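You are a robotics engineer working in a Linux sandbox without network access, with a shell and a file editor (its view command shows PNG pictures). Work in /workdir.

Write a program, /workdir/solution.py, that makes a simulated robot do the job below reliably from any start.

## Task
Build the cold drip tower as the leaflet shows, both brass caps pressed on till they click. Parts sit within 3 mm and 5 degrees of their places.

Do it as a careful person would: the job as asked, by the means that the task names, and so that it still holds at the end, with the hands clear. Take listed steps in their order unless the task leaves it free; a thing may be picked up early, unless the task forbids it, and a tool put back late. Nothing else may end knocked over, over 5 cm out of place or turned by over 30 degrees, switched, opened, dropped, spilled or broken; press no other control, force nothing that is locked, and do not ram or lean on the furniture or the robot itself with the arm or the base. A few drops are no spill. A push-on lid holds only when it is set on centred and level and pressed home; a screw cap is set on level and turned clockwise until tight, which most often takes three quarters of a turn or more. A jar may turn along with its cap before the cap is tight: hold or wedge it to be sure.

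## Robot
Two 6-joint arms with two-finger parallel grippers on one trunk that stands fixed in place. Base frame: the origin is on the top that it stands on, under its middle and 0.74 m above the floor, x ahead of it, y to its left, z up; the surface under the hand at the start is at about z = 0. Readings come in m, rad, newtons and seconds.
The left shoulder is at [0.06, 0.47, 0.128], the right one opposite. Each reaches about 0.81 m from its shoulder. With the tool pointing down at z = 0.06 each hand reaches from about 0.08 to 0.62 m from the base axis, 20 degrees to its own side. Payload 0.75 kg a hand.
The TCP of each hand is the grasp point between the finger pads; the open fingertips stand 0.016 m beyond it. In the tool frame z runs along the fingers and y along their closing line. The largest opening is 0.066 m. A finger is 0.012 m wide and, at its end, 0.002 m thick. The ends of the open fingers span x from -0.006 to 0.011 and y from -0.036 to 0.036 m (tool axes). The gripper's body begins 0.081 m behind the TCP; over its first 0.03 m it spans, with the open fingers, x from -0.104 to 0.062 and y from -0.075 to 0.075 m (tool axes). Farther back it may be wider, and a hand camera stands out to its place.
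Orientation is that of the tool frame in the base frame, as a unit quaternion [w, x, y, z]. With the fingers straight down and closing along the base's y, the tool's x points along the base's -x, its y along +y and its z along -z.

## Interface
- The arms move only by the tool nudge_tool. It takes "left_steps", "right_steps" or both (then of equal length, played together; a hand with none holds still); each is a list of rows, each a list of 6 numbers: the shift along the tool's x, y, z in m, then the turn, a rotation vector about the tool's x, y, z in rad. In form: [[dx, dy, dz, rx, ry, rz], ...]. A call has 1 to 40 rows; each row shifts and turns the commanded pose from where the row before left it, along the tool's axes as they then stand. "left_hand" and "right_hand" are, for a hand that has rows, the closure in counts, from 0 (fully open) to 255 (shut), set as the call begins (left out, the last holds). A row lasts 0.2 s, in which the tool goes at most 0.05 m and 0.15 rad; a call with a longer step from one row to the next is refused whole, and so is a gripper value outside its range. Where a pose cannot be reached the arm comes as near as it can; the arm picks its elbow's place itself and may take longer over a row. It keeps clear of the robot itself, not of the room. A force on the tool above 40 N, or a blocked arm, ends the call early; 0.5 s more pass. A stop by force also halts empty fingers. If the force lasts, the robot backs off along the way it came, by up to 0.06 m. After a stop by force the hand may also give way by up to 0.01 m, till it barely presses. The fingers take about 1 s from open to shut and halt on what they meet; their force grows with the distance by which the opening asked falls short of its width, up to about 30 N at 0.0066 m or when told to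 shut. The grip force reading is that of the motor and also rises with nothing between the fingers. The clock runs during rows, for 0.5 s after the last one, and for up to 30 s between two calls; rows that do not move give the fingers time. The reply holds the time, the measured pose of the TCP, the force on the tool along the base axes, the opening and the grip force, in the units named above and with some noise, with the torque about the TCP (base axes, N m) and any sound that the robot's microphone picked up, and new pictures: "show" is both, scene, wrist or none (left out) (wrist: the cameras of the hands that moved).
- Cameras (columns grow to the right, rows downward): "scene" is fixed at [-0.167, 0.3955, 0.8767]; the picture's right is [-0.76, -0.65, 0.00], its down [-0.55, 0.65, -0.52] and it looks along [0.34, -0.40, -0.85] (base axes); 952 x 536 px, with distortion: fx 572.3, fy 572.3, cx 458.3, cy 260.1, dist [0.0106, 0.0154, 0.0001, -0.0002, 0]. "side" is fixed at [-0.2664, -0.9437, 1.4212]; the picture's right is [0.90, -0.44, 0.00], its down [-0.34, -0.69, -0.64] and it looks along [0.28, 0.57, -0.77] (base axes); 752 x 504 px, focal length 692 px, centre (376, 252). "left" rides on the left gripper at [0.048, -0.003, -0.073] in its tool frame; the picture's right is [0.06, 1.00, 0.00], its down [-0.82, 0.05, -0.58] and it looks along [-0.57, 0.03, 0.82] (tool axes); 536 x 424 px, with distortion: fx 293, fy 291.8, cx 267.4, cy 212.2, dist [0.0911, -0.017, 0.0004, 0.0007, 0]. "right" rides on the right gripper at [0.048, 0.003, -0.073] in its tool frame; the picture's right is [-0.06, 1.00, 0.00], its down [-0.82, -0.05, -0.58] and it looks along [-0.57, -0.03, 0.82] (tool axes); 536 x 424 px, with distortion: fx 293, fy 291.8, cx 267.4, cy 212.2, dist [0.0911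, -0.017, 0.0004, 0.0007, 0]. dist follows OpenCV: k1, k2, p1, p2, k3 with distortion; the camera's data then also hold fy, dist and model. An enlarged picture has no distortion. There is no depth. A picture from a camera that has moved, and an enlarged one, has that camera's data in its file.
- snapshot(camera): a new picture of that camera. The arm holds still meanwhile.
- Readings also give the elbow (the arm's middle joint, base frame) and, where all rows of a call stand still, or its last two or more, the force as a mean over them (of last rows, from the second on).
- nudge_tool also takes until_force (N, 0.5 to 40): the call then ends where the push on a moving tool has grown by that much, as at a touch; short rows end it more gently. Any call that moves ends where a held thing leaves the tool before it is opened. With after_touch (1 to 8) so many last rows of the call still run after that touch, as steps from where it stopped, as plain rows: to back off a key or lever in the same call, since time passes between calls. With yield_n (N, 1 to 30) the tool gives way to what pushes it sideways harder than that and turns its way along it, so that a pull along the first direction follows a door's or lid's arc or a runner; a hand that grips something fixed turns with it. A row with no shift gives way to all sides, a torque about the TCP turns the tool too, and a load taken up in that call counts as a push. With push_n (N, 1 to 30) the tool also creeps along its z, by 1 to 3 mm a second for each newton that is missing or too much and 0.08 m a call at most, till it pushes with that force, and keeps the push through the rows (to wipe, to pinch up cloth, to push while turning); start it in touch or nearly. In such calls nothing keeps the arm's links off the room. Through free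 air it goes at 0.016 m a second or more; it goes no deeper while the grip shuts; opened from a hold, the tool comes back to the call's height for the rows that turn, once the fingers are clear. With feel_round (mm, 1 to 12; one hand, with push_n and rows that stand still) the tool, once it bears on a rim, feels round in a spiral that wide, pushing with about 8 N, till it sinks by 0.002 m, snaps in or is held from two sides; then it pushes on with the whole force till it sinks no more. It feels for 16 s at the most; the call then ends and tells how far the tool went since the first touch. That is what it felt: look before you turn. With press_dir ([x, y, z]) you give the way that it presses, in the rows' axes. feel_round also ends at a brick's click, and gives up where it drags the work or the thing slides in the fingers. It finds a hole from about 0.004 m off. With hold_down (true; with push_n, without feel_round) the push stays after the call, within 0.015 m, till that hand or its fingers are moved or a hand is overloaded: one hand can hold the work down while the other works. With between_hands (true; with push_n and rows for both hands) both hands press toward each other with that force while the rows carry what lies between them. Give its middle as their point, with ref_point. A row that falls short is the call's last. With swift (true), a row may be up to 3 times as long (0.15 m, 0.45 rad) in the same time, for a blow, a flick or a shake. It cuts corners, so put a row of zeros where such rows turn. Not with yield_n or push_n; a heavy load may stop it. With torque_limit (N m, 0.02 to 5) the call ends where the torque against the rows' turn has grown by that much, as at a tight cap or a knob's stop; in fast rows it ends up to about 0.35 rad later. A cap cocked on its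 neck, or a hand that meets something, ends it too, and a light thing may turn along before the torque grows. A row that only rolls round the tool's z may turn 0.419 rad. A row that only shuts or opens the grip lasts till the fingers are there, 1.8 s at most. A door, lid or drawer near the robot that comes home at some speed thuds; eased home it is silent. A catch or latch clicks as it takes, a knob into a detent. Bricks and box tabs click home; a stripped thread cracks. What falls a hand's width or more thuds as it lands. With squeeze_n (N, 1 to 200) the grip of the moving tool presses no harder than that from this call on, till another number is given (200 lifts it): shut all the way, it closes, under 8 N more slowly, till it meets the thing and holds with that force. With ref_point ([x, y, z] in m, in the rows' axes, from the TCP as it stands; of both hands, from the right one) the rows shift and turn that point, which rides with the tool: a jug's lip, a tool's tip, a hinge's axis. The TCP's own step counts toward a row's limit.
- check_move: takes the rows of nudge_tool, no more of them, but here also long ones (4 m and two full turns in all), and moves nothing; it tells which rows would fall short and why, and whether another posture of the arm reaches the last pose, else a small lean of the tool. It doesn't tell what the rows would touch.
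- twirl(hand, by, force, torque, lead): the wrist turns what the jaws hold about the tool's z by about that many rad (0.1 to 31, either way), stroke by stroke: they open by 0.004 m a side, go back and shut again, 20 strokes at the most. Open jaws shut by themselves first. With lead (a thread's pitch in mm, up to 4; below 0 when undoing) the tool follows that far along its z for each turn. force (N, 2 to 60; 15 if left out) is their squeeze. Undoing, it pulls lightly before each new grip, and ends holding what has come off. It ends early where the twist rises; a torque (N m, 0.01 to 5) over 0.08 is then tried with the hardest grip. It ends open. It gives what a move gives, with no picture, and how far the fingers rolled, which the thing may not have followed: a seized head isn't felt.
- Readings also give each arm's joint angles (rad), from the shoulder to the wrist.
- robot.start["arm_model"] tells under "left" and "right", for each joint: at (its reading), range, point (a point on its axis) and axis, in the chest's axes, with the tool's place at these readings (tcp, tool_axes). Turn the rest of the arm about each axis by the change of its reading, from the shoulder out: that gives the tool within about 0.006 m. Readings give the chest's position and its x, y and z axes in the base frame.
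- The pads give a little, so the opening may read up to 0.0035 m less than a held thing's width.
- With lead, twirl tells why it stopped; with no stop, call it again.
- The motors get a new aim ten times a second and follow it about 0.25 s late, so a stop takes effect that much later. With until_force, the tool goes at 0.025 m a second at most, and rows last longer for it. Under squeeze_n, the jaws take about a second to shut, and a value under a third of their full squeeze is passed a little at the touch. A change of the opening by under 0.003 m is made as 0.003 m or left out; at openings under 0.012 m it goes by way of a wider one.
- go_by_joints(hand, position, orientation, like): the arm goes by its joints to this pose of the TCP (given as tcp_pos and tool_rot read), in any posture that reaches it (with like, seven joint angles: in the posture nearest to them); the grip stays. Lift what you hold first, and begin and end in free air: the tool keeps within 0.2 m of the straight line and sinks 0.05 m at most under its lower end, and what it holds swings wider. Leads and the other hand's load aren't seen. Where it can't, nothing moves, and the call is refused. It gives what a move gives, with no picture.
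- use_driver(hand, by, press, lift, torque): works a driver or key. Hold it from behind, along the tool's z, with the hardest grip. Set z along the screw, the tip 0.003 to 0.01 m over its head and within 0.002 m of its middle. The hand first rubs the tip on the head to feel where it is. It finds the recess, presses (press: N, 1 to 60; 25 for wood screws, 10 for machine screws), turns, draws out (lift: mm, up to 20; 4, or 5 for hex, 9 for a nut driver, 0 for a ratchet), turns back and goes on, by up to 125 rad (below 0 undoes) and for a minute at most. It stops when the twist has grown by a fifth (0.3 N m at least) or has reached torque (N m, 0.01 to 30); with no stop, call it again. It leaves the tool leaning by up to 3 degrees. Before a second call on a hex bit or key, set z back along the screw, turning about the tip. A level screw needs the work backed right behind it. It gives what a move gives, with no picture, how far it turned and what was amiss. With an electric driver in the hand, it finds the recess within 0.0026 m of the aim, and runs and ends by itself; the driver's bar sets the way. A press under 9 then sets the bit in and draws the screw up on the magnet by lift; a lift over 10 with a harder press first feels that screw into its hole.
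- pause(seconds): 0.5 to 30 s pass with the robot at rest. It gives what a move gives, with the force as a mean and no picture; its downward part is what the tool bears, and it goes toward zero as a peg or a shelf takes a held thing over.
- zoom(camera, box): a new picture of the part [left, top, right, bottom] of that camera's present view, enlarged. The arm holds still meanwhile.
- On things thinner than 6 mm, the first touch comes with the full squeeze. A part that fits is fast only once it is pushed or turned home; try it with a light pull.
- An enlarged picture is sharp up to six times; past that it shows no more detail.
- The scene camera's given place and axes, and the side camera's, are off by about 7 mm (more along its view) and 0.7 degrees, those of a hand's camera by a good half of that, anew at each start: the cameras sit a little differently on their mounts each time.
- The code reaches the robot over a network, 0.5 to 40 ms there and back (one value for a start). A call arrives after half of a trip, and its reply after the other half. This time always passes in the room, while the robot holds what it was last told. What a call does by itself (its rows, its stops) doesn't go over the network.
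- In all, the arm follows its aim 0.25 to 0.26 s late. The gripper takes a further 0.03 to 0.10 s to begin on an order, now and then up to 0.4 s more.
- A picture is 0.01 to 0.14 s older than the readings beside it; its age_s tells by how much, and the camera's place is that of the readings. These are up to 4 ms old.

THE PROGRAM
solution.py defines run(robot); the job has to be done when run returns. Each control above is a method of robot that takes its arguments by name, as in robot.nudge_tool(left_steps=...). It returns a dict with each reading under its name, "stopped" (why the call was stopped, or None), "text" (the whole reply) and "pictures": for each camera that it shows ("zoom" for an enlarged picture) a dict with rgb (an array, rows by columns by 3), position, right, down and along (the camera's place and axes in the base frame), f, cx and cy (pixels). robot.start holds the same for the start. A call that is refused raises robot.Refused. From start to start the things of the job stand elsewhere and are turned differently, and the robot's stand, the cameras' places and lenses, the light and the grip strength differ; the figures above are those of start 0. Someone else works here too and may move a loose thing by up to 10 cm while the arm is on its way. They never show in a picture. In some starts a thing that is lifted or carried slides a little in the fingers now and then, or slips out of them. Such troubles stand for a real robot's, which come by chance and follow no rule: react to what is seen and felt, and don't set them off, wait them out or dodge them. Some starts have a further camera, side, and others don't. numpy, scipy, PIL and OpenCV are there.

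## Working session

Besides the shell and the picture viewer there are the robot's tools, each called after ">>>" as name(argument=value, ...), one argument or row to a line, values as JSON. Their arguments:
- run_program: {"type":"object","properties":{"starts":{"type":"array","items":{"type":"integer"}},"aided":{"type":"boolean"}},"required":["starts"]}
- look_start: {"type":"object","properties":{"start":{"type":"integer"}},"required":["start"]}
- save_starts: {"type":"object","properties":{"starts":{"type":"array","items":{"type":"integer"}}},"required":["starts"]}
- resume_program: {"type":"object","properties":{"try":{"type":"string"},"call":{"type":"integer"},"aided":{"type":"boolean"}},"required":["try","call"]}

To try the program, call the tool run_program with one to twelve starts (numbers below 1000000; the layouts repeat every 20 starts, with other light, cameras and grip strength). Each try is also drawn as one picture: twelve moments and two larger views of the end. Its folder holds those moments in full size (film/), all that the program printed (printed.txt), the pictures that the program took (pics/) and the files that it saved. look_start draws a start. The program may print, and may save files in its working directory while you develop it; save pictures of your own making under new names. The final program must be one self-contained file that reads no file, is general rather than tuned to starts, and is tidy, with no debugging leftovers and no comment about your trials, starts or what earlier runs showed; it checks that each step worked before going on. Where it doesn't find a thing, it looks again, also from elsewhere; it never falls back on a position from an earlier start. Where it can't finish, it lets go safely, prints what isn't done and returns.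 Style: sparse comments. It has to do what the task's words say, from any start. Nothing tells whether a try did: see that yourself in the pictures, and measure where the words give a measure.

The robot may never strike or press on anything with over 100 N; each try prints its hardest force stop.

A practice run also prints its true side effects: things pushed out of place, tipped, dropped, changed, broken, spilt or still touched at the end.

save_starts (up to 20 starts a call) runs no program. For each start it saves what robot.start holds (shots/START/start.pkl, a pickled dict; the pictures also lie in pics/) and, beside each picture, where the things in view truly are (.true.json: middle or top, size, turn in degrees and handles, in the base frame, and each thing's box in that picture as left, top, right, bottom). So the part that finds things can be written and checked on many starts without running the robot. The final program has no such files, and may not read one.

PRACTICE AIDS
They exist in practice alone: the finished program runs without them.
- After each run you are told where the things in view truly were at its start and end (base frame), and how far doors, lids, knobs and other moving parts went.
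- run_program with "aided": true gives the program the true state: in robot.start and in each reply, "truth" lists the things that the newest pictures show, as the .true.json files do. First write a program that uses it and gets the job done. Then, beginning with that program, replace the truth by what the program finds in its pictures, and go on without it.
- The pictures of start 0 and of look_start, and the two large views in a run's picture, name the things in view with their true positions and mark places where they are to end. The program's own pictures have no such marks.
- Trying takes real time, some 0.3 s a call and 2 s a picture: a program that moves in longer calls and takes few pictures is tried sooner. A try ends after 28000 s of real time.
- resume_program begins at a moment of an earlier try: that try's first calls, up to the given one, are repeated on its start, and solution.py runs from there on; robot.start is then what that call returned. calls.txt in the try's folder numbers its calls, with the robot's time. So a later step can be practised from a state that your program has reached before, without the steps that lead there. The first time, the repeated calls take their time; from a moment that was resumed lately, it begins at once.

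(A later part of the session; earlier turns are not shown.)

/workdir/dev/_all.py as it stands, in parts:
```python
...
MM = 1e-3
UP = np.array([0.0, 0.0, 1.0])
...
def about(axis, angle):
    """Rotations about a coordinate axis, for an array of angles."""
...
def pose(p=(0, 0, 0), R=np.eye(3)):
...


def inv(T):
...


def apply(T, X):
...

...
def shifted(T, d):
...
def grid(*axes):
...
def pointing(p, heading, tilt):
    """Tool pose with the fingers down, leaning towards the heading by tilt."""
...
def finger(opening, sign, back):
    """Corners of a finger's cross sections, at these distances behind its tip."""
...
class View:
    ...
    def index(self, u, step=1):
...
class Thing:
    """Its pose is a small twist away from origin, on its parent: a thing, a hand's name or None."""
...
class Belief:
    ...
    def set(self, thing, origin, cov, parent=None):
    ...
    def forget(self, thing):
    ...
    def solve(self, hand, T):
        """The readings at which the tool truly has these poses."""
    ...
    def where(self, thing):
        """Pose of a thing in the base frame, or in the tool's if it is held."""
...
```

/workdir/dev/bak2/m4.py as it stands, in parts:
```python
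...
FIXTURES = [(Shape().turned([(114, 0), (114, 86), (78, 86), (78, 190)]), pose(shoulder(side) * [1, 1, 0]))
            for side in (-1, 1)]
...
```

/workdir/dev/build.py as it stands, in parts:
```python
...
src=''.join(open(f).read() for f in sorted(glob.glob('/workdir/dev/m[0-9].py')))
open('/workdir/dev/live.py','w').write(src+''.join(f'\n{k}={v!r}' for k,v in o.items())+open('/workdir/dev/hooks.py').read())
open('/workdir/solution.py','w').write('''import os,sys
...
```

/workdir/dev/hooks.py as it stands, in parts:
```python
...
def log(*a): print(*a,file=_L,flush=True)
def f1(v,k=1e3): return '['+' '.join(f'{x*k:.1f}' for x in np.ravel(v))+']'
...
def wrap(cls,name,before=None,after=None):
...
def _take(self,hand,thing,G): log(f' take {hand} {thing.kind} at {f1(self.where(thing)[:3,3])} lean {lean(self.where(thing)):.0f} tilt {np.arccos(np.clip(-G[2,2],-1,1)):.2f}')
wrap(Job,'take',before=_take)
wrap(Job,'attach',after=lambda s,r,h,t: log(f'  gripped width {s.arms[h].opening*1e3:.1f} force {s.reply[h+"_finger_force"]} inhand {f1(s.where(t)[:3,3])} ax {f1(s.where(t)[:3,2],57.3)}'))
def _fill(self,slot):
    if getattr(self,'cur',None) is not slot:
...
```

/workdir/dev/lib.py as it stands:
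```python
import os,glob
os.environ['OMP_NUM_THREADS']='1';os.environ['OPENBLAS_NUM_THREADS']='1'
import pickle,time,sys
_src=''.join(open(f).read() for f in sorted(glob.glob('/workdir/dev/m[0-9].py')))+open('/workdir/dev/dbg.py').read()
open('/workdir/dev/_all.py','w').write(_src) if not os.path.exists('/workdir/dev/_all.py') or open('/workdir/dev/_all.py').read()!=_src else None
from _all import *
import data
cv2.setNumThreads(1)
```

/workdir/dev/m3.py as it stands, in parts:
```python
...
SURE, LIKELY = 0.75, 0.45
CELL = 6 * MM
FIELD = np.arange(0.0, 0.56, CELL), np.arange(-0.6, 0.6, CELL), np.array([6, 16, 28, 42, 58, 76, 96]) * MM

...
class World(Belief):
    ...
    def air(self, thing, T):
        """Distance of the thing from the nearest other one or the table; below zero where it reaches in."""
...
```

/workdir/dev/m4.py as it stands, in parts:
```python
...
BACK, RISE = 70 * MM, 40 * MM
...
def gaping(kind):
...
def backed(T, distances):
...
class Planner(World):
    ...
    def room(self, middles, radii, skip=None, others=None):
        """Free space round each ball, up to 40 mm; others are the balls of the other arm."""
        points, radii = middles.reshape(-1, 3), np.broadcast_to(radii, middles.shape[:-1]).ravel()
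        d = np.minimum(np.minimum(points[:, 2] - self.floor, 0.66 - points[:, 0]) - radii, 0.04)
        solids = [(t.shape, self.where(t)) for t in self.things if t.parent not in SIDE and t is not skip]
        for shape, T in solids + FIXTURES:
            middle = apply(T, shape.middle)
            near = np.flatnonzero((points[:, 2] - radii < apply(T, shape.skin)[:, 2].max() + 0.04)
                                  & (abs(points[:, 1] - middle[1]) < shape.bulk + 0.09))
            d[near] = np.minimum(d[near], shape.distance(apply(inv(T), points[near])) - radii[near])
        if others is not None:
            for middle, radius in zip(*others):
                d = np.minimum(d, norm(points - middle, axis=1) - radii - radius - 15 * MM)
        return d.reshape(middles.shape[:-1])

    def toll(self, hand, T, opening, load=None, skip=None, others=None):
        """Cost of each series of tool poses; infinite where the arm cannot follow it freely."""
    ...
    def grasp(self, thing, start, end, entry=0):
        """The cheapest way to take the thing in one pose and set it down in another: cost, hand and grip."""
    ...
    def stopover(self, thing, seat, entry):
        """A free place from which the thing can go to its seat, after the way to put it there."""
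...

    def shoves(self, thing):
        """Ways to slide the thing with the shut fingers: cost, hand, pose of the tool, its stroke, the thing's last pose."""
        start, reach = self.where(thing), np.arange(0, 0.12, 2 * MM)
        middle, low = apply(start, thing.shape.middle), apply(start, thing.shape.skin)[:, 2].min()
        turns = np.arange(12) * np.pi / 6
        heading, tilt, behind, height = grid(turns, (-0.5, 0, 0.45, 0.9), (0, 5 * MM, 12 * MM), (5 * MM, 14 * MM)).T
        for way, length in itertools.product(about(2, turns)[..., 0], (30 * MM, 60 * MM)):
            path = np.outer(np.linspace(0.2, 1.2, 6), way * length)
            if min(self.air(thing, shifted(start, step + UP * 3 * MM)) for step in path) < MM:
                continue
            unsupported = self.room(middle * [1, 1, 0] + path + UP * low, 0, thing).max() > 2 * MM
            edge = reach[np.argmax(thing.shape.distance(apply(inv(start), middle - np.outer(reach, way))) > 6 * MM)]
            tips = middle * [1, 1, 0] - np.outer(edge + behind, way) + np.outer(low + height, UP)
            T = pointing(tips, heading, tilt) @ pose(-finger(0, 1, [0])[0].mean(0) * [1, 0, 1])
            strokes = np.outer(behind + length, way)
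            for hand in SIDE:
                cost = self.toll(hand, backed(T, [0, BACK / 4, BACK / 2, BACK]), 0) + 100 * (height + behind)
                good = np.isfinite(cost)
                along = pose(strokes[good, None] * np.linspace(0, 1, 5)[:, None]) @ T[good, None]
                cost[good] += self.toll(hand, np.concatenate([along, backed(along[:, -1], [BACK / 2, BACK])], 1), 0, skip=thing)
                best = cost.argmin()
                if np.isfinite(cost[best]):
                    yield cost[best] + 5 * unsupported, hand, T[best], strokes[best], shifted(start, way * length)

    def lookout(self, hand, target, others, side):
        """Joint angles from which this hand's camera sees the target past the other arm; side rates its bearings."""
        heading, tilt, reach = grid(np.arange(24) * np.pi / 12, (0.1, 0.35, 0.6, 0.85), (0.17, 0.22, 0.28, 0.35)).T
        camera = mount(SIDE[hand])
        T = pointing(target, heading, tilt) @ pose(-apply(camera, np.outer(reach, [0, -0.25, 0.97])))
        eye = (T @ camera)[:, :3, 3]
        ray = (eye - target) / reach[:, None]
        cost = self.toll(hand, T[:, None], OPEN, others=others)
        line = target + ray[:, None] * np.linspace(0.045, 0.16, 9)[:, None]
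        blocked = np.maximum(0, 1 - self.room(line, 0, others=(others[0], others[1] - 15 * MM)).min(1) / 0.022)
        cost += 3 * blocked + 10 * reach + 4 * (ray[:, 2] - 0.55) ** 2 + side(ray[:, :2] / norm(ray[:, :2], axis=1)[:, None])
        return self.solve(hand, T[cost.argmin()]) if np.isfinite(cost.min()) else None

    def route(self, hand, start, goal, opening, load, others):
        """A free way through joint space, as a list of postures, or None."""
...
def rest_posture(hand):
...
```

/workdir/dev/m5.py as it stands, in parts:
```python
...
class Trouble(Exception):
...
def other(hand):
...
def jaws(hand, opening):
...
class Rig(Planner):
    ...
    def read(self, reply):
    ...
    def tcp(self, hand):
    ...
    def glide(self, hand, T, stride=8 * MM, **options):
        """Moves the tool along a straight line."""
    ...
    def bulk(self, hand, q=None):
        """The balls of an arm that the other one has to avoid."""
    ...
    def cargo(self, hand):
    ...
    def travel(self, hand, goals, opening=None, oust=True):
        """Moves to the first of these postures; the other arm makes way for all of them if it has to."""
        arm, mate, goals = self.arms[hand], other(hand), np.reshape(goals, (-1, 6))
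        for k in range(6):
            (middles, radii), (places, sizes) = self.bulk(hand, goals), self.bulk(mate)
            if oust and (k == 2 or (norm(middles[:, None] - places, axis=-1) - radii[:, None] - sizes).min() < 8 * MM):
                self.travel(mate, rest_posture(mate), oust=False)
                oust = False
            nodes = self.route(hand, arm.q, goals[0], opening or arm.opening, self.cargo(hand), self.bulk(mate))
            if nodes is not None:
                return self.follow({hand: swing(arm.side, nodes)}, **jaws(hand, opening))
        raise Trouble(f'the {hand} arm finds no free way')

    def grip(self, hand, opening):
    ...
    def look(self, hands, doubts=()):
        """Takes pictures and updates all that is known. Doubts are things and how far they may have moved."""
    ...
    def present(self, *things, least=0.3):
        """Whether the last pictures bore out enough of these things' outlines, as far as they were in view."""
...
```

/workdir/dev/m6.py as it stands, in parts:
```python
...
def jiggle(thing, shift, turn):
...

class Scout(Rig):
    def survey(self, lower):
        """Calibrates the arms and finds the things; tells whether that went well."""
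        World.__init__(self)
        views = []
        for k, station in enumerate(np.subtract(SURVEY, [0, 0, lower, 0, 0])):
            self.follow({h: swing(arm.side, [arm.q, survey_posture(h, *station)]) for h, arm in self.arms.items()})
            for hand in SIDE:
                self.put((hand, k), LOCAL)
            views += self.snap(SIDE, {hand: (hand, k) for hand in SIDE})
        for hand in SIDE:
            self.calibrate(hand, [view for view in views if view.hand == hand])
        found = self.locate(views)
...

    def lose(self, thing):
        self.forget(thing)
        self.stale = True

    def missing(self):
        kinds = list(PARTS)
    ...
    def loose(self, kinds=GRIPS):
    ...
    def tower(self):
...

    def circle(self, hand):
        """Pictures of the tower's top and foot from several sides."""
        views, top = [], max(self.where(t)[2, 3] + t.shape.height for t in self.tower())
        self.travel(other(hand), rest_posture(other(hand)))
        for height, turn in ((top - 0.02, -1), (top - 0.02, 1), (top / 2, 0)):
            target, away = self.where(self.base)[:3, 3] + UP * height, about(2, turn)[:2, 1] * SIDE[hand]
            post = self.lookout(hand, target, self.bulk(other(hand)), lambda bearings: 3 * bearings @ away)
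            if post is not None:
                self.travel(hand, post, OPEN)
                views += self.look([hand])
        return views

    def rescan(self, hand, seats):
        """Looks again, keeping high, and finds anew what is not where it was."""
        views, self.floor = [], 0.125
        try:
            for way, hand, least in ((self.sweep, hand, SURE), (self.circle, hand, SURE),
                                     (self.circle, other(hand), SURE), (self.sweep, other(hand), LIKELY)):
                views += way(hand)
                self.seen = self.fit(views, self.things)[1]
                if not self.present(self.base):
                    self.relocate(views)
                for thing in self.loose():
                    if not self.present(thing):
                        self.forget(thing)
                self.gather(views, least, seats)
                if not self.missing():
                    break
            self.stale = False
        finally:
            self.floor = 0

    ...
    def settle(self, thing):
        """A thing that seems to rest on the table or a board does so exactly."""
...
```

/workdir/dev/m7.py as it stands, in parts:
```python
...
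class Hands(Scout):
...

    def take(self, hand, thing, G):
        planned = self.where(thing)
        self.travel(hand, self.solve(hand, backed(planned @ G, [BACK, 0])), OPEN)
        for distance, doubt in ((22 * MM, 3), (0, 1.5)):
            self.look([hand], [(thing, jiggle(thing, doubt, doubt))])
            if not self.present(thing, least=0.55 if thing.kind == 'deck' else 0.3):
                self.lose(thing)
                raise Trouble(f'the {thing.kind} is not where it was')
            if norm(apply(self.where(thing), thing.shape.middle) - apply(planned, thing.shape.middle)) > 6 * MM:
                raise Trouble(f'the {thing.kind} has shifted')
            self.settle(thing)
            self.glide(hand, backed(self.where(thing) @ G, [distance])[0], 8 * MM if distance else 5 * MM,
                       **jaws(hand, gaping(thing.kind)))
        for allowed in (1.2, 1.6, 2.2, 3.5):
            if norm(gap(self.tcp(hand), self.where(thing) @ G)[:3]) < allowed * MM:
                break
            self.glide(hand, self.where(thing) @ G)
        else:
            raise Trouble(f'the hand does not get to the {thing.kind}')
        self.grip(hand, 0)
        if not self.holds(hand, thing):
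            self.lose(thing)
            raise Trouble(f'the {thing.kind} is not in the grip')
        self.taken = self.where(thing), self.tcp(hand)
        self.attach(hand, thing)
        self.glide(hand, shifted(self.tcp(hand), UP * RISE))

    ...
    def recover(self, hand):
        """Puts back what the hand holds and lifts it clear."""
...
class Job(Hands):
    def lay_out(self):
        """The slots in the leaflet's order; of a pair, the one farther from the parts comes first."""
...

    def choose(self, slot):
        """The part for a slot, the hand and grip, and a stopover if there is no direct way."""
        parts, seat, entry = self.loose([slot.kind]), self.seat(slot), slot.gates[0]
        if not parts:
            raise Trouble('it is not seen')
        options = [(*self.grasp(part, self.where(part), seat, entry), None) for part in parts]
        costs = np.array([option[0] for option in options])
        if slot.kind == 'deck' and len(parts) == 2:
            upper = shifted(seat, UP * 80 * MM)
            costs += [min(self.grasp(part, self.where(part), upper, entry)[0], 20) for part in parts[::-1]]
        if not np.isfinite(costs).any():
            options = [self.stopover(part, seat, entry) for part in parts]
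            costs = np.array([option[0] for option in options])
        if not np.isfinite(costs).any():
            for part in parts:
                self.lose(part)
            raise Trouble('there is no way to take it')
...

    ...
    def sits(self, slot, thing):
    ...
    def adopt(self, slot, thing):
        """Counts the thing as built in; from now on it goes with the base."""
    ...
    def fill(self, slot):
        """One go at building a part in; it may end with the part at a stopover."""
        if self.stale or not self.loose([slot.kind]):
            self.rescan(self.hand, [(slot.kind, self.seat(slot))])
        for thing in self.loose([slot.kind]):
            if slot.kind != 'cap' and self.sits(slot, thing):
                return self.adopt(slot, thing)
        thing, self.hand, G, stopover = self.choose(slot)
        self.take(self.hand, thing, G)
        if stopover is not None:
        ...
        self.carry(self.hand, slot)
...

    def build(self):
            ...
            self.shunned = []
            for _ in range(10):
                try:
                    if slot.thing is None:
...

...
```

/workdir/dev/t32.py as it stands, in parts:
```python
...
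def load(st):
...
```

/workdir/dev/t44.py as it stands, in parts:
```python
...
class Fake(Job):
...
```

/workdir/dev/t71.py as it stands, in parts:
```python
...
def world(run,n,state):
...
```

```bash
cd /workdir/dev; python3 - <<'E'
def sub(f,a,b):
    s=open(f).read(); assert s.count(a)==1,(f,a,s.count(a)); open(f,'w').write(s.replace(a,b))
s=open('m4.py').read(); i=s.index('    def shoves(self'); j=s.index('    def lookout(')
s=s[:i]+'''    def shoves(self, thing):
        """Ways to slide the thing to where it can be taken: cost, hand, pose of the shut fingers on it, stroke."""
        start, reach, turns = self.where(thing), np.arange(0, 0.12, 2 * MM), np.arange(12) * np.pi / 6
        middle, skin = apply(start, thing.shape.middle), apply(start, thing.shape.skin)[:, 2]
        heights = np.array([5 * MM, min(0.7 * np.ptp(skin), 14 * MM)])
        heading, tilt, behind, height = grid(turns, (-0.75, -0.4, 0, 0.4, 0.75), (0, 5 * MM, 12 * MM), heights).T
        foot = np.r_[middle[:2], skin.min()]
        for way, length in itertools.product(about(2, turns)[..., 0], (30 * MM, 60 * MM)):
            path, end = np.outer(np.linspace(0.2, 1.2, 6), way * length), shifted(start, way * length)
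            if min(self.air(thing, shifted(start, step + UP * 3 * MM)) for step in path) < MM:
                continue
            edge = reach[np.argmax(thing.shape.distance(apply(inv(start), middle - np.outer(reach, way))) > 6 * MM)]
            tips, strokes = foot - np.outer(edge + behind, way) + np.outer(height, UP), np.outer(behind + length, way)
            T = pointing(tips, heading, tilt) @ pose(finger(0, 1, [0])[0].mean(0) * [-1, 0, -1])
            for hand in SIDE:
                cost = self.toll(hand, backed(T, [0, BACK / 4, BACK / 2, BACK]), 0) + 100 * (height + behind)
                good = np.isfinite(cost)
                along = pose(strokes[good, None] * np.linspace(0, 1, 5)[:, None]) @ T[good, None]
                along = np.concatenate([along, backed(along[:, -1], [BACK / 2, BACK])], 1)
                cost[good] += self.toll(hand, along, 0, skip=thing)
                if np.isfinite(cost).any():
                    brink = self.room(foot + path, 0, thing).max() > 2 * MM
                    cost += 5 * brink + self.grasp(thing, end, end)[0]
                    yield cost.min(), hand, inv(start) @ T[cost.argmin()], strokes[cost.argmin()]

'''+s[j:]
open('m4.py','w').write(s)
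sub('m4.py','''        solids = [(t.shape, self.where(t)) for t in self.things if t.parent not in SIDE and t is not skip]
        for shape, T in solids + FIXTURES:
''','''        solids = [(t.shape, self.where(t), 0) for t in self.things if t.parent not in SIDE and t is not skip]
        # The robot stops short of its own stand by itself, so the margin there may shrink when a step is hard
        solids += [(*fixture, min(len(self.shunned), 3) * 4 * MM) for fixture in FIXTURES]
        for shape, T, give in solids:
''')
sub('m4.py','shape.distance(apply(inv(T), points[near])) - radii[near])','shape.distance(apply(inv(T), points[near])) - radii[near] + give)')
sub('m3.py','np.arange(0.0, 0.56, CELL)','np.arange(-0.03, 0.56, CELL)')
sub('m5.py','''            nodes = self.route(hand, arm.q, goals[0], opening or arm.opening, self.cargo(hand), self.bulk(mate))
''','''            width = arm.opening if opening is None else opening
            nodes = self.route(hand, arm.q, goals[0], width, self.cargo(hand), self.bulk(mate))
''')
sub('m6.py','''    def lose(self, thing):
        self.forget(thing)
        self.stale = True
''','''    def lose(self, thing):
        T = self.tcp(thing.parent) if thing.parent in SIDE else self.where(thing)
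        self.stale, self.trace = True, T[:3, 3] * [1, 1, 0]
        self.forget(thing)
''')
sub('m6.py','''class Scout(Rig):
''','''class Scout(Rig):
    # Where a part was last before it went missing
    trace = None

''')
s=open('m6.py').read(); i=s.index('    def circle(self'); j=s.index('    def rescan(')
s=s[:i]+'''    def peer(self, hand, spots):
        """Pictures of some spots, each given with the side from which to see it."""
        views = []
        self.travel(other(hand), rest_posture(other(hand)))
        for target, turn in spots:
            away = about(2, turn)[:2, 1] * SIDE[hand]
            post = self.lookout(hand, target, self.bulk(other(hand)), lambda bearings: 3 * bearings @ away)
            if post is not None:
                self.travel(hand, post, OPEN)
                views += self.look([hand])
        return views

    def circle(self, hand):
        foot, top = self.where(self.base)[:3, 3], max(self.where(t)[2, 3] + t.shape.height for t in self.tower())
        return self.peer(hand, [(foot + UP * z, turn) for z, turn in ((top - 0.02, -1), (top - 0.02, 1), (top / 2, 0))])

    def retrace(self, hand):
        return self.peer(hand, [] if self.trace is None else [(self.trace, turn) for turn in (-2.4, -0.8, 0.8, 2.4)])

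'''+s[j:]
open('m6.py','w').write(s)
sub('m6.py','''            for way, hand, least in ((self.sweep, hand, SURE), (self.circle, hand, SURE),
                                     (self.circle, other(hand), SURE), (self.sweep, other(hand), LIKELY)):
''','''            for way, hand, least in ((self.sweep, hand, SURE), (self.retrace, hand, SURE), (self.circle, hand, SURE),
                                     (self.circle, other(hand), SURE), (self.sweep, other(hand), LIKELY)):
''')
s=open('m7.py').read(); i=s.index('    def take(self'); j=s.index('        self.grip(hand, 0)\n        if not self.holds')
s=s[:i]+'''    def approach(self, hand, thing, G, opening):
        """Brings the tool to this pose on the thing, checking on the way that the thing is still there."""
        planned = self.where(thing)
        goals = backed(planned @ G, [BACK, 0])
        roomy = np.isfinite(self.toll(hand, goals[None, :1], OPEN)[0])
        self.travel(hand, self.solve(hand, goals), OPEN if roomy else opening)
        for distance, doubt in ((22 * MM, 3), (0, 1.5)):
            self.look([hand], [(thing, jiggle(thing, doubt, doubt))])
            if not self.present(thing, least=0.55 if thing.kind == 'deck' else 0.3):
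                self.lose(thing)
                raise Trouble(f'the {thing.kind} is not where it was')
            if norm(apply(self.where(thing), thing.shape.middle) - apply(planned, thing.shape.middle)) > 6 * MM:
                raise Trouble(f'the {thing.kind} has shifted')
            self.settle(thing)
            self.glide(hand, backed(self.where(thing) @ G, [distance])[0], 8 * MM if distance else 5 * MM,
                       **jaws(hand, opening))
        for allowed in (1.2, 1.6, 2.2, 3.5):
            if norm(gap(self.tcp(hand), self.where(thing) @ G)[:3]) < allowed * MM:
                return
            if norm(self.reply[hand + '_ft_force']) > 20:
                break
            self.glide(hand, self.where(thing) @ G)
        raise Trouble(f'the hand does not get to the {thing.kind}')

    def free(self, thing):
        """Slides a thing that cannot be taken where it lies to a better place."""
        cost, hand, G, stroke = min(self.shoves(thing), key=first, default=(np.inf, None, None, None))
        if not np.isfinite(cost):
            self.lose(thing)
            raise Trouble('there is no way to take it')
        self.hand = hand
        self.approach(hand, thing, G, 0)
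        self.lose(thing)
        self.glide(hand, shifted(self.tcp(hand), stroke), 4 * MM)
        self.glide(hand, backed(self.tcp(hand), [BACK])[0])
        self.recover(hand)

    def take(self, hand, thing, G):
        self.approach(hand, thing, G, gaping(thing.kind))
'''+s[j:]
open('m7.py','w').write(s)
sub('m7.py','''    def choose(self, slot):
        """The part for a slot, the hand and grip, and a stopover if there is no direct way."""
        parts, seat, entry = self.loose([slot.kind]), self.seat(slot), slot.gates[0]
        if not parts:
            raise Trouble('it is not seen')
''','''    def choose(self, slot, parts):
        """The part for a slot, the hand and grip, and a stopover if there is no direct way; or None."""
        seat, entry = self.seat(slot), slot.gates[0]
''')
sub('m7.py','''        if not np.isfinite(costs).any():
            for part in parts:
                self.lose(part)
            raise Trouble('there is no way to take it')
        return parts[costs.argmin()], *options[costs.argmin()][1:]
''','''        return (parts[costs.argmin()], *options[costs.argmin()][1:]) if np.isfinite(costs).any() else None
''')
sub('m7.py','''        for thing in self.loose([slot.kind]):
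            if slot.kind != 'cap' and self.sits(slot, thing):
                return self.adopt(slot, thing)
        thing, self.hand, G, stopover = self.choose(slot)
''','''        parts = self.loose([slot.kind])
        if not parts:
            raise Trouble('it is not seen')
        for thing in parts:
            if slot.kind != 'cap' and self.sits(slot, thing):
                return self.adopt(slot, thing)
        way = self.choose(slot, parts)
        if way is None:
            return self.free(parts[0])
        thing, self.hand, G, stopover = way
''')
sub('m7.py','it may end with the part at a stopover.','it may end with the part only brought to a better place.')
s=open('hooks.py').read()
s=s.replace("wrap(Job,'take',before=_take)","wrap(Job,'take',before=_take)\nwrap(Job,'free',before=lambda s,t:log(' FREE',t.kind,f1(s.where(t)[:3,3]),f1(s.where(t)[:3,2],1)))\nwrap(Job,'approach',before=lambda s,h,t,G,o:o==0 and log('  shove from',h,f1(apply(s.where(t)@G,np.array([.0035,0,.016]))),f1((s.where(t)@G)[:3,2],1)))")
open('hooks.py','w').write(s)
E
cat > t75.py <<'E'
from t71 import *
def show(J,t,slot):
    t0=time.time(); O=list(J.shoves(t)); print(len(O),'options',round(time.time()-t0,1))
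    for c,h,G,st in O:
        T=J.where(t)@G
        print(f'{c:.1f}',h,(st*1e3).round(),'z',T[:3,2].round(2),'tip',(apply(T,np.array([.0035,0,.016]))*1e3).round())
J=world('025_start91',88,12)
t=Thing('cap'); R=about(2,np.arctan2(-.6,-.8))@about(1,np.pi/2)
J.set(t,pose([.385,.1183,.0097],R),jiggle(t,1,1)); show(J,t,None)
J=world('025_start100',93,7)
t=Thing('black lid'); J.set(t,pose([0.042,0.331,0]),jiggle(t,1,1))
for n in range(4):
    J.shunned=[{h:np.full(6,9.) for h in SIDE}]*n; print(n,J.grasp(t,J.where(t),J.where(t))[:2]); show(J,t,None)
E
python3 t75.py
```

```text
10 options 5.3
5.2 left [-26. -15.   0.] z [ 0. -0. -1.] tip [392. 121.  14.]
8.3 left [-52. -30.   0.] z [ 0.  0. -1.] tip [392. 121.  14.]
5.2 left [-15. -26.   0.] z [ 0. -0. -1.] tip [386. 129.  14.]
6.6 left [-30. -52.   0.] z [ 0. -0. -1.] tip [386. 129.  14.]
5.2 left [ -0. -30.   0.] z [ 0. -0. -1.] tip [376. 132.  14.]
5.2 left [ -0. -60.   0.] z [ 0. -0. -1.] tip [376. 132.  14.]
4.6 left [ 15. -26.   0.] z [-0. -0. -1.] tip [367. 127.  14.]
4.6 left [ 30. -52.   0.] z [-0. -0. -1.] tip [367. 127.  14.]
4.4 left [ 26. -15.   0.] z [-0. -0. -1.] tip [361. 121.  14.]
4.4 left [ 52. -30.   0.] z [-0. -0. -1.] tip [361. 121.  14.]
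0 (np.float64(inf), 'left')
4 options 2.1
inf left [26. 15.  0.] z [-0.68  0.   -0.73] tip [ 16. 316.   5.]
inf left [15. 26.  0.] z [-0.68  0.   -0.73] tip [ 27. 305.   5.]
inf left [ 0. 30.  0.] z [-0.68  0.   -0.73] tip [ 42. 299.   5.]
inf left [-15.  26.   0.] z [-0.68  0.   -0.73] tip [ 57. 305.   5.]
1 (np.float64(inf), 'left')
6 options 2.6
inf left [26. 15.  0.] z [-0.68  0.   -0.73] tip [ 16. 316.   5.]
inf left [15. 26.  0.] z [-0.68  0.   -0.73] tip [ 27. 305.   5.]
inf left [ 0. 30.  0.] z [-0.68  0.   -0.73] tip [ 42. 299.   5.]
inf left [-15.  26.   0.] z [-0.68  0.   -0.73] tip [ 57. 305.   5.]
inf left [-26.  15.   0.] z [-0.68  0.   -0.73] tip [ 68. 316.   5.]
inf left [-30.   0.   0.] z [-0.68  0.   -0.73] tip [ 72. 331.   5.]
2 (np.float64(inf), 'left')
7 options 2.4
11.3 left [42.  0.  0.] z [-0.59  0.34 -0.73] tip [ -2. 331.  10.]
10.7 left [30. 17.  0.] z [-0.59  0.34 -0.73] tip [ 12. 314.  10.]
inf left [15. 26.  0.] z [-0.68  0.   -0.73] tip [ 27. 305.   5.]
inf left [ 0. 30.  0.] z [-0.68  0.   -0.73] tip [ 42. 299.   5.]
inf left [-15.  26.   0.] z [-0.68  0.   -0.73] tip [ 57. 305.   5.]
inf left [-26.  15.   0.] z [-0.68  0.   -0.73] tip [ 68. 316.   5.]
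inf left [-30.   0.   0.] z [-0.68  0.   -0.73] tip [ 72. 331.   5.]
3 (np.float64(inf), 'left')
7 options 2.9
9.5 left [42.  0.  0.] z [-0.59  0.34 -0.73] tip [ -2. 331.  10.]
9.9 left [30. 17.  0.] z [-0.59  0.34 -0.73] tip [ 12. 314.  10.]
inf left [15. 26.  0.] z [-0.68  0.   -0.73] tip [ 27. 305.   5.]
inf left [ 0. 30.  0.] z [-0.68  0.   -0.73] tip [ 42. 299.   5.]
inf left [-15.  26.   0.] z [-0.68  0.   -0.73] tip [ 57. 305.   5.]
inf left [-26.  15.   0.] z [-0.68  0.   -0.73] tip [ 68. 316.   5.]
inf left [-30.   0.   0.] z [-0.68  0.   -0.73] tip [ 72. 331.   5.]
```

```bash
cd /workdir/dev; grep -h "FILL 12\|FILL 7" ../runs/025_start91/log.txt ../runs/025_start100/log.txt; python3 build.py "RESUME=('/workdir/runs/025_start91/state12.pkl',349)" LAST=13
```

```text
FILL 7 black lid call 229 cpu 67
FILL 12 cap call 349 cpu 91
FILL 7 black lid call 196 cpu 53
```

>>> resume_program(
  try="025_start91",
  call=349,
)

```text
start 91: the program ran to its end; ended at 603 s after 61 calls; force stops 0; side effects: none; picture: runs/028_start91/film.png
truly, at the start (base frame, m): drip tower base middle [0.265, -0.014, 0.017], turned -64.0 degrees; long dark post middle [0.361, 0.339, 0.064], turned -88.0 degrees; short pale post middle [0.368, -0.31, 0.057], turned -90.0 degrees; wooden deck middle [0.432, 0.277, 0.015], turned -88.0 degrees; long dark post middle [0.364, 0.279, 0.064], turned -88.0 degrees; short pale post middle [0.368, -0.37, 0.057], turned -90.0 degrees; wooden deck middle [0.436, -0.305, 0.015], turned -90.0 degrees; glass carafe middle [0.362, 0.179, 0.04], turned -88.0 degrees; white carafe lid middle [0.183, 0.223, 0.012], turned 179.0 degrees; amber coffee chamber middle [0.296, 0.313, 0.037], turned -89.0 degrees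; filter plunger middle [0.291, 0.227, 0.037], turned -88.0 degrees; black chamber lid middle [0.211, 0.299, 0.017], turned 103.0 degrees; blue water glass middle [0.268, -0.22, 0.04], turned -90.0 degrees; drip needle middle [0.33, -0.378, 0.051], turned -173.0 degrees; blue lid middle [0.268, -0.33, 0.017], turned -90.0 degrees; brass cap middle [0.39, 0.107, 0.01], turned -1.0 degrees
truly, at the end (base frame, m): drip tower base middle [0.265, -0.014, 0.017], turned -64.0 degrees; long dark post middle [0.234, 0.051, 0.074], turned -130.0 degrees; short pale post middle [0.234, 0.052, 0.161], turned 3.0 degrees; wooden deck middle [0.264, -0.014, 0.109], turned -65.0 degrees; long dark post middle [0.295, -0.079, 0.074], turned -144.0 degrees; short pale post middle [0.296, -0.079, 0.161], turned -51.0 degrees; wooden deck middle [0.264, -0.013, 0.189], turned -65.0 degrees; glass carafe middle [0.265, -0.014, 0.044], turned -103.0 degrees; white carafe lid middle [0.265, -0.015, 0.075], turned -66.0 degrees; amber coffee chamber middle [0.265, -0.014, 0.129], turned -113.0 degrees; filter plunger middle [0.264, -0.014, 0.145], turned -139.0 degrees; black chamber lid middle [0.265, -0.014, 0.157], turned 173.0 degrees; blue water glass middle [0.268, -0.22, 0.04], turned -90.0 degrees; drip needle middle [0.33, -0.378, 0.051], turned -173.0 degrees; blue lid middle [0.268, -0.33, 0.017], turned -90.0 degrees; brass cap middle [0.296, -0.079, 0.205], turned -93.0 degrees
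cap: the move was cut short: stopped in row 6 (left hand): the held thing left the tool; the commanded pose is now the measured one
```

```bash
cd /workdir; cut -c1-220 runs/028_start91/log.txt
```

```text
 take left cap at [393.0 117.1 9.6] lean 90 tilt 1.35
  look 76 c351 t504  l:cap0.53
  look 77 c353 t507  l:cap0.50
  gripped width 18.7 force 32.9 inhand [13.2 0.0 10.5] ax [-55.9 -0.0 -12.6]
   !! 356 nudge_tool stopped in row 6 (left hand): the held thing left the tool; the commanded pose is now the measured one ['stopped in row 6 (left hand): the held thing left the tool; the commanded pose is now the meas
  TROUBLE the move was cut short: stopped in row 6 (left hand): the held thing left the tool; the commanded pose is now 
    glide gap [1.0 0.2 -1.1] [0.1 -0.1 0.1] F [-4.7 6.0 -3.1] dq [-0.7 3.0 -1.2 -3.0 -1.1 0.2] q [0.9 0.7 0.9 -0.2 1.8 -0.7] cmd-q [0.6 -2.9 -17.2 -4.4 7.2 -3.0]
 RESCAN ['cap']
  look 78 c362 t526  
  look 79 c364 t531  
  look 80 c366 t535  
  look 81 c368 t537  l:cap0.50
  look 82 c370 t540  l:cap0.39
  look 83 c372 t543  
  look 84 c374 t546  
  look 85 c376 t550  l:cap0.51
  look 86 c378 t552  l:cap0.38
  look 87 c380 t555  
  look 88 c382 t557  l:peg0.24
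    probe cap 0.06 ('[299.7 -75.8 186.4]', 13)
    find cap 1.09 ('[400.0 116.3 9.7]', 87)
 rescanned; missing [] [('blue lid', '[270.6 -329.8 9.8]', 1), ('glass', '[270.7 -220.0 10.5]', 0), ('needle', '[332.7 -378.2 10.6]', 0), ('cap', '[400.2 115.9 9.7]', 90)]
 take left cap at [400.2 115.9 9.7] lean 90 tilt 1.35
  look 89 c384 t568  l:cap0.56
  look 90 c386 t570  l:cap0.53
  gripped width 18.7 force 32.6 inhand [13.7 -0.0 10.4] ax [-55.9 0.0 -12.5]
  look 91 c394 t585  inhand [14.9 0.0 8.6] ax [-56.1 0.2 -11.5] off [-0.8 1.3 48.8] [1.1 -1.0] l:cap0.44 r:cap0.60 r:cap0.61
   steer [27.0]  -> [0.1 -0.3 25.5] [-0.0 -0.3] F [0.4 0.9 0.8]
   steer [18.0]  -> [1.2 0.3 18.5] [-0.2 -0.0] F [1.6 -0.9 0.7]
  look 92 c398 t589  inhand [14.9 0.0 8.6] ax [-56.1 0.2 -11.6] off [1.6 -0.1 17.9] [-0.2 0.1] l:cap0.44 r:cap0.48
   steer [11.9]  -> [0.5 -0.1 12.4] [-0.2 0.3] F [2.1 -1.7 3.3]
   steer [6.4]  -> [0.6 0.2 12.3] [-0.7 0.6] F [2.1 -2.4 8.5]
   stir [8.8] [0.8] -> [-0.9 0.6 10.3] [-0.5 -0.6] F [-4.6 5.5 0.3]
   steer [4.3]  -> [-1.0 0.2 3.8] [0.0 -0.1] F [1.6 -0.8 1.0]
   !! 405 nudge_tool None ['heard: snap']
   pressed True [-1.2 0.8 -0.8]
    glide gap [1.5 -0.2 4.2] [-0.4 -0.1 0.4] F [3.3 -4.3 -1.3] dq [-1.8 -3.8 -4.8 4.3 -2.6 4.3] q [0.7 0.6 1.2 1.3 1.5 -1.8] cmd-q [-2.7 -46.3 -5.3 3.4 10.0 6.8]
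  look 93 c410 t602  l:cap0.36 r:cap0.61 r:cap0.53
FILL 13 glass call 410 cpu 18
```

```bash
cd /workdir/dev; python3 build.py "RESUME=('/workdir/runs/025_start100/state7.pkl',196)" LAST=8
```

```text
(no output)
```

>>> resume_program(
  try="025_start100",
  call=196,
)

```text
start 100: the program ran to its end; ended at 622 s after 128 calls; force stops 0; side effects: none; picture: runs/029_start100/film.png
truly, at the start (base frame, m): drip tower base middle [0.186, -0.062, 0.017], turned -9.0 degrees; long dark post middle [0.318, 0.33, 0.064], turned -90.0 degrees; short pale post middle [0.318, -0.31, 0.057], turned -90.0 degrees; wooden deck middle [0.386, 0.265, 0.015], turned -90.0 degrees; long dark post middle [0.318, 0.27, 0.064], turned -90.0 degrees; short pale post middle [0.318, -0.37, 0.057], turned -90.0 degrees; wooden deck middle [0.384, -0.233, 0.015], turned 88.0 degrees; glass carafe middle [0.327, 0.099, 0.037], turned 5.0 degrees; white carafe lid middle [0.176, 0.228, 0.017], turned 79.0 degrees; amber coffee chamber middle [0.212, 0.351, 0.037], turned 123.0 degrees; filter plunger middle [0.244, 0.196, 0.037], turned -97.0 degrees; black chamber lid middle [0.124, 0.298, 0.007], turned -166.0 degrees; blue water glass middle [0.218, -0.22, 0.04], turned -90.0 degrees; drip needle middle [0.291, -0.225, 0.051], turned -32.0 degrees; blue lid middle [0.241, -0.34, 0.017], turned -90.0 degrees; brass cap middle [0.399, 0.105, 0.011], turned 115.0 degrees
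truly, at the end (base frame, m): drip tower base middle [0.186, -0.062, 0.017], turned -9.0 degrees; long dark post middle [0.257, -0.073, 0.074], turned -150.0 degrees; short pale post middle [0.318, -0.31, 0.057], turned -90.0 degrees; wooden deck middle [0.386, 0.265, 0.015], turned -90.0 degrees; long dark post middle [0.115, -0.051, 0.074], turned 120.0 degrees; short pale post middle [0.318, -0.37, 0.057], turned -90.0 degrees; wooden deck middle [0.186, -0.063, 0.109], turned 171.0 degrees; glass carafe middle [0.186, -0.062, 0.044], turned 13.0 degrees; white carafe lid middle [0.186, -0.062, 0.075], turned 99.0 degrees; amber coffee chamber middle [0.186, -0.064, 0.129], turned -57.0 degrees; filter plunger middle [0.185, -0.064, 0.145], turned -108.0 degrees; black chamber lid middle [0.186, -0.063, 0.157], turned -31.0 degrees; blue water glass middle [0.218, -0.22, 0.04], turned -90.0 degrees; drip needle middle [0.291, -0.225, 0.051], turned -32.0 degrees; blue lid middle [0.241, -0.34, 0.017], turned -90.0 degrees; brass cap middle [0.399, 0.105, 0.011], turned 115.0 degrees
black lid: the black lid is not where it was
black lid: the move was cut short: out of reach
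black lid: the move was cut short: out of reach
black lid: the move was cut short: out of reach
black lid: the move was cut short: out of reach
black lid: the move was cut short: out of reach
```

```bash
cd /workdir; grep -v "^  look [0-9]* c[0-9]* t[0-9]*  *$" runs/029_start100/log.txt | cut -c1-200 | grep -v "find.* 0\.[01]"
```

```text
 take left black lid at [125.7 296.7 -0.3] lean 0 tilt 0.50
  look 37 c198 t311  l:blackl0.22
  TROUBLE the black lid is not where it was
    glide gap [-1.2 1.4 -2.6] [0.6 0.9 -0.1] F [0.8 -1.2 -3.5] dq [-2.2 10.1 4.9 0.9 4.3 -3.5] q [0.7 -0.3 2.2 0.4 1.6 -2.5] cmd-q [-1.8 -12.8 -23.1 0.7 7.8 -0.2]
 RESCAN ['black lid']
  look 39 c205 t331  l:peg0.23
  look 46 c219 t352  l:peg0.25 l:peg0.22
    probe black lid 0.22 ('[186.7 -69.5 194.9]', 154)
    find black lid 0.84 ('[41.7 328.8 -2.2]', 3)
 rescanned; missing [] [('deck', '[387.3 263.7 9.6]', 0), ('blue lid', '[242.2 -341.4 9.6]', 0), ('glass', '[218.8 -221.4 10.8]', 1), ('needle', '[292.2 -226.5 10.6]', 0), ('pale post', '[319.6 -371.7
 FREE black lid [43.1 329.2 -0.1] [-0.0 -0.0 1.0]
  shove from left [-0.9 329.2 9.8] [-0.6 0.3 -0.7]
  look 49 c225 t376  l:blackl0.73
   !! 226 nudge_tool None ["left hand out of reach, approached as far as the arm can: row 6 (row 6: the arm would meet the robot's body; short by 0.005 m and 0.0 rad)"] [1.223, -0.028, 0.0, 2.517, 0.5
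  TROUBLE the move was cut short: out of reach
    glide gap [-0.8 2.6 -0.1] [0.1 0.2 -0.0] F [-0.1 -0.1 -2.9] dq [-2.0 -6.7 8.1 0.9 2.8 -2.4] q [1.2 -0.3 2.3 0.5 1.7 -2.6] cmd-q [-1.2 -21.8 -18.6 4.0 10.6 3.4]
 FREE black lid [43.3 329.4 -0.0] [-0.0 -0.0 1.0]
  shove from left [-0.7 329.4 9.9] [-0.6 0.3 -0.7]
  look 50 c231 t398  l:blackl0.72
   !! 232 nudge_tool None ["left hand out of reach, approached as far as the arm can: row 7 (row 7: the arm would meet the robot's body; short by 0.004 m and 0.0 rad)"] [1.23, -0.021, 0.0, 2.515, 0.50
  TROUBLE the move was cut short: out of reach
    glide gap [-1.5 2.4 -1.1] [-0.1 0.2 -0.1] F [-0.1 -0.9 -3.3] dq [1.2 -6.5 11.0 2.7 -3.1 -5.0] q [1.2 -0.3 2.3 0.5 1.7 -2.6] cmd-q [-3.8 -25.2 -11.2 6.1 5.9 -0.7]
 FREE black lid [43.4 329.5 -0.0] [-0.0 -0.0 1.0]
  shove from left [71.1 345.5 9.8] [-0.3 0.2 -0.9]
  look 51 c237 t430  l:blackl0.75
   !! 238 nudge_tool None ["left hand out of reach, approached as far as the arm can: row 4 (row 4: the arm would meet the robot's body; short by 0.01 m and 0.0 rad)"] [1.037, -0.319, 0.0, 2.524, 0.23
  TROUBLE the move was cut short: out of reach
 FREE black lid [43.7 329.6 0.0] [-0.0 -0.0 1.0]
  shove from left [71.4 345.6 9.8] [-0.3 0.2 -0.9]
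  look 52 c243 t455  l:blackl0.73
   !! 244 nudge_tool None ["left hand out of reach, approached as far as the arm can: row 3 (row 3: the arm would meet the robot's body; short by 0.007 m and 0.0 rad)"] [1.047, -0.323, 0.0, 2.52, 0.22
  TROUBLE the move was cut short: out of reach
 FREE black lid [43.7 329.7 0.0] [-0.0 -0.0 1.0]
  shove from left [5.6 307.7 5.0] [-0.6 0.3 -0.7]
  look 53 c249 t482  l:blackl0.66
  look 54 c251 t485  l:blackl0.64
    glide gap [2.6 6.8 -1.5] [1.5 -0.4 -1.1] F [-2.3 -13.5 -2.4] dq [-2.8 7.5 3.5 -30.1 6.6 8.3] q [1.1 0.1 2.5 0.5 1.2 -2.9] cmd-q [-4.3 -18.4 6.8 -29.5 14.4 7.6]
    glide gap [-0.4 -2.0 0.2] [-0.5 -0.0 0.0] F [0.3 0.5 -2.9] dq [2.5 -1.4 -2.1 5.1 -3.8 -1.9] q [1.0 0.0 2.3 0.4 1.5 -2.9] cmd-q [-0.5 -27.1 -14.7 -1.7 7.4 1.5]
 RESCAN ['black lid']
  look 63 c276 t536  l:peg0.23 l:peg0.15
    probe black lid 0.11 ('[188.9 -63.2 170.5]', 173)
    find black lid 0.20 ('[186.7 -63.9 6.3]', 11)
    probe black lid 0.13 ('[189.6 -63.0 172.1]', 177)
    find black lid 0.98 ('[65.4 341.7 -1.1]', 3)
 rescanned; missing [] [('deck', '[387.1 263.8 9.7]', 0), ('blue lid', '[242.2 -341.2 9.6]', 0), ('glass', '[218.7 -221.3 10.7]', 1), ('needle', '[292.1 -226.4 10.7]', 0), ('pale post', '[319.5 -371.5
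 take left black lid at [65.5 341.6 -0.3] lean 0 tilt 0.50
  look 70 c291 t578  l:blackl0.72
  look 71 c293 t580  l:blackl0.82
   !! 294 nudge_tool None ["left hand out of reach, approached as far as the arm can: row 3 (row 3: the arm would meet the robot's body; short by 0.006 m and 0.0 rad)"] [1.192, -0.133, 0.0, 2.543, 0.2
  TROUBLE the move was cut short: out of reach
    glide gap [0.2 -1.8 1.0] [0.1 0.2 -0.0] F [1.6 -0.3 -3.7] dq [1.1 7.4 -8.1 1.9 3.7 0.4] q [1.2 -0.4 2.3 0.2 1.7 0.3] cmd-q [2.0 -18.9 -18.2 0.8 9.9 2.7]
 take left black lid at [65.5 341.6 -0.1] lean 0 tilt 0.50
  look 72 c299 t588  l:blackl0.72
    glide gap [1.0 -0.5 1.6] [0.1 -0.1 -0.0] F [1.2 -0.7 2.4] dq [-1.9 -1.2 -5.8 -3.6 9.0 1.7] q [1.3 -0.1 2.5 0.2 1.2 0.2] cmd-q [-0.9 2.7 1.5 -0.1 3.0 -1.7]
  look 73 c301 t591  l:blackl0.84
  gripped width 46.8 force 33.1 inhand [-3.3 0.0 20.9] ax [27.7 -0.0 -50.2]
  look 74 c308 t604  inhand [-8.0 0.5 17.7] ax [47.8 -2.2 -31.5] off [0.7 7.5 62.8] [-11.5 -24.5] l:blackl0.37 r:blackl0.46
   steer [36.0]  -> [-0.9 1.1 30.8] [0.2 -0.4] F [0.5 -1.5 1.8]
   steer [27.0]  -> [-0.6 1.1 26.8] [0.1 -0.2] F [0.4 -0.7 1.9]
  look 75 c312 t609  inhand [-7.5 0.5 17.2] ax [50.4 -2.8 -27.1] off [-0.8 1.2 27.7] [-1.9 -5.0] l:carafe0.14 l:blackl0.75 r:blackl0.64
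   steer [21.7]  -> [0.4 0.1 21.9] [0.0 0.0] F [0.0 -0.9 1.9]
   steer [15.9]  -> [0.3 0.3 16.2] [0.0 0.0] F [0.8 0.3 1.2]
   steer [9.5]  -> [0.2 0.0 9.4] [0.1 -0.0] F [-0.5 -0.6 1.7]
  look 76 c317 t614  inhand [-7.5 0.5 17.3] ax [50.4 -2.7 -27.1] off [0.2 -0.1 9.5] [-0.0 0.1] l:blackl0.72 r:blackl0.62
   steer [3.5]  -> [-0.9 0.2 3.4] [-0.0 0.2] F [1.5 -0.8 1.4]
   steer [-1.5]  -> [-0.7 -0.6 3.0] [0.2 0.6] F [-0.5 -0.7 4.4]
   stir [-0.5] [0.8] -> [1.2 -1.2 1.2] [-0.3 -0.0] F [1.8 -3.8 0.6]
    glide gap [-0.1 0.5 1.8] [-0.4 -0.2 0.0] F [3.8 -4.7 0.2] dq [-0.8 -5.1 3.0 3.0 -1.3 -6.0] q [0.9 0.3 1.6 1.2 1.2 1.2] cmd-q [-3.0 -42.9 2.4 1.8 4.7 -2.0]
  look 77 c324 t622  l:blackl0.80 r:blackl0.79
 SITS True black lid [-0.1 0.1 0.2] 0.1 0.79
FILL 8 pale post call 324 cpu 109
```

```bash
cd /workdir; ls runs | tail -4; cat solution.py; wc -l dev/m[1-7].py; grep -n "def shoves\|def free\|def approach\|def peer\|def retrace" dev/m[1-7].py; ls /tmp/W*.pkl | wc -l
```

```text
026_start100
027_start100
028_start91
029_start100
import os,sys
os.environ['OMP_NUM_THREADS']=os.environ['OPENBLAS_NUM_THREADS']='1'
def run(robot):
    import shutil; shutil.copy('/workdir/dev/live.py','live.py'); sys.path.insert(0,os.getcwd())
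    import live; live.run(robot)
  147 dev/m1.py
  539 dev/m2.py
  163 dev/m3.py
  235 dev/m4.py
  199 dev/m5.py
  187 dev/m6.py
  391 dev/m7.py
 1861 total
dev/m4.py:157:    def shoves(self, thing):
dev/m6.py:129:    def peer(self, hand, spots):
dev/m6.py:145:    def retrace(self, hand):
dev/m7.py:34:    def approach(self, hand, thing, G, opening):
dev/m7.py:58:    def free(self, thing):
20
```

```bash
cd /workdir/dev; sed -i 's/for _ in range(10):\n                try/X/' m7.py; python3 - <<'E'
s=open('m7.py').read(); a='''            for _ in range(10):
                try:'''; assert s.count(a)==1; open('m7.py','w').write(s.replace(a,'''            for _ in range(14):
                try:'''))
E
cat > t77.py <<'E'
# parts that fell and rolled till they touch
from t44 import *
def setup(rng):
    st=rng.integers(20,40); J=Fake(pickle.load(open(f'/tmp/W{st}.pkl','rb'))); J.slots=J.lay_out()
    k=rng.choice([k for k,s in enumerate(J.slots) if 'lid' not in s.kind and s.kind!='deck'])
    for s in J.slots[:k]:
        t=J.loose([s.kind])[0]; J.set(t,inv(J.where(J.base))@J.seat(s),jiggle(t,1,1),J.base); s.thing=t
    s=J.slots[k]; ts=J.loose([s.kind]); t=ts[rng.integers(len(ts))]
    for o in ts:
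        if o is not t: o.kind='x'+o.kind
    return st,J,s,t
def rolled(J,t,rng):
    sh=t.shape; p0=apply(J.where(t),sh.middle); b=J.where(J.base)[:3,3]
    for _ in range(500):
        a=rng.uniform(0,6.3); Rm=about(2,a)@about(1,np.pi/2+{'plunger':np.radians(18),'needle':np.radians(4.5)}.get(t.kind,0))
        p=(p0 if rng.uniform()<.7 else p0+(b-p0)*rng.uniform())+rng.normal(0,.03,3)
        T=pose(p*[1,1,0],Rm)@pose(-sh.middle); T=shifted(T,UP*(-apply(T,sh.skin)[:,2].min()))
        if J.room(apply(T,sh.middle)[None]*[1,1,0]+UP*5*MM,0,t)[0]<0: T=shifted(T,UP*10*MM)
        def ok(T): return J.air(t,shifted(T,UP*2*MM))>0.3*MM and J.room(apply(T,sh.skin)+UP*2*MM,0,t).min()>0
        if not ok(T): continue
        d=about(2,a+np.pi/2*rng.choice([-1,1]))[:,0]
        for k in range(40):
            if not ok(shifted(T,d*2*MM)): return T
            T=shifted(T,d*2*MM)
            if T[2,3]>0 and apply(T,sh.skin)[:,2].min()>5*MM and J.room(apply(T,sh.middle)[None]*[1,1,0]+UP*5*MM,0,t)[0]>0: break
if __name__=='__main__':
  for n in range(int(sys.argv[1]),int(sys.argv[2])):
    rng=np.random.default_rng(n); st,J,s,t=setup(rng); T=rolled(J,t,rng)
    if T is None: continue
    J.set(t,T,jiggle(t,1,1)); t0=time.time()
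    r=J.choose(s,[t]); r='d' if r and r[-1] is None else 's' if r else 'X'
    if r=='X':
        O=[o for o in J.shoves(t) if np.isfinite(o[0])]; r=f'P{len(O)}' if O else 'X'
    print(n,st,t.kind,r,(apply(T,t.shape.middle)*1e3).round(),(apply(inv(J.where(J.base))@T,t.shape.middle)*1e3).round(),round(time.time()-t0),flush=True)
E
python3 -c "import lib"; (timeout 550 python3 t77.py 0 100 > /tmp/a1.txt &  timeout 550 python3 t77.py 200 300 > /tmp/a2.txt; wait); cat /tmp/a1.txt /tmp/a2.txt | wc -l;  cat /tmp/a1.txt /tmp/a2.txt | grep -c " s \["; cat /tmp/a1.txt /tmp/a2.txt | grep -v " [ds] \["
```

```text
147
32
0 37 cap P10 [ 294. -417.   10.] [ 206. -365.   10.] 13
5 33 cap P12 [ 343. -249.   20.] [ 111. -272.   20.] 16
27 20 cap P2 [434.  91.  10.] [220. 191.  10.] 12
37 23 cap P10 [ 369. -261.   20.] [ 191. -148.   20.] 13
42 21 cap P15 [435.  97.  10.] [217.  -5.  10.] 19
43 30 cap X [ 340. -146.   10.] [-105.   72.   10.] 17
47 21 cap P1 [333.  63.  10.] [113.  18.  10.] 20
50 35 cap P9 [ 363. -265.   20.] [  72. -185.   20.] 14
51 27 needle P4 [ 386. -144.   10.] [145. -47.  10.] 42
56 27 cap X [312.  48.  10.] [-30.  62.  10.] 23
57 21 cap P2 [329.  75.  10.] [115.  30.  10.] 18
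73 36 pale post P1 [ 353. -345.   21.] [  51. -260.   21.] 47
200 20 cap P2 [235.  -6.  10.] [38. 64. 10.] 27
210 25 cap P11 [ 370. -220.   20.] [-179.  -71.   20.] 19
213 23 cap X [385.  19.  10.] [ 7. 64. 10.] 19
219 22 cap P12 [ 346. -278.   20.] [ 216. -128.   20.] 14
223 26 glass P2 [  89. -330.   29.] [-202. -182.   29.] 54
226 37 cap P10 [ 287. -415.   10.] [ 198. -367.   10.] 12
228 33 cap P14 [ 275. -328.   20.] [  50. -357.   20.] 14
234 29 cap P2 [ 288. -241.   20.] [-131. -175.   20.] 15
240 37 cap P1 [489.  97.  10.] [105. 175.  10.] 19
247 26 cap P1 [ 326. -390.   20.] [  19. -287.   20.] 12
252 36 pale post X [ 323. -166.   21.] [ 17. -81.  21.] 56
255 23 cap P4 [ 333. -230.   20.] [ 144. -151.   20.] 13
257 35 cap P8 [ 351. -264.   20.] [  61. -186.   20.] 15
271 39 cap P14 [ 314. -243.   20.] [207. -85.  20.] 23
```

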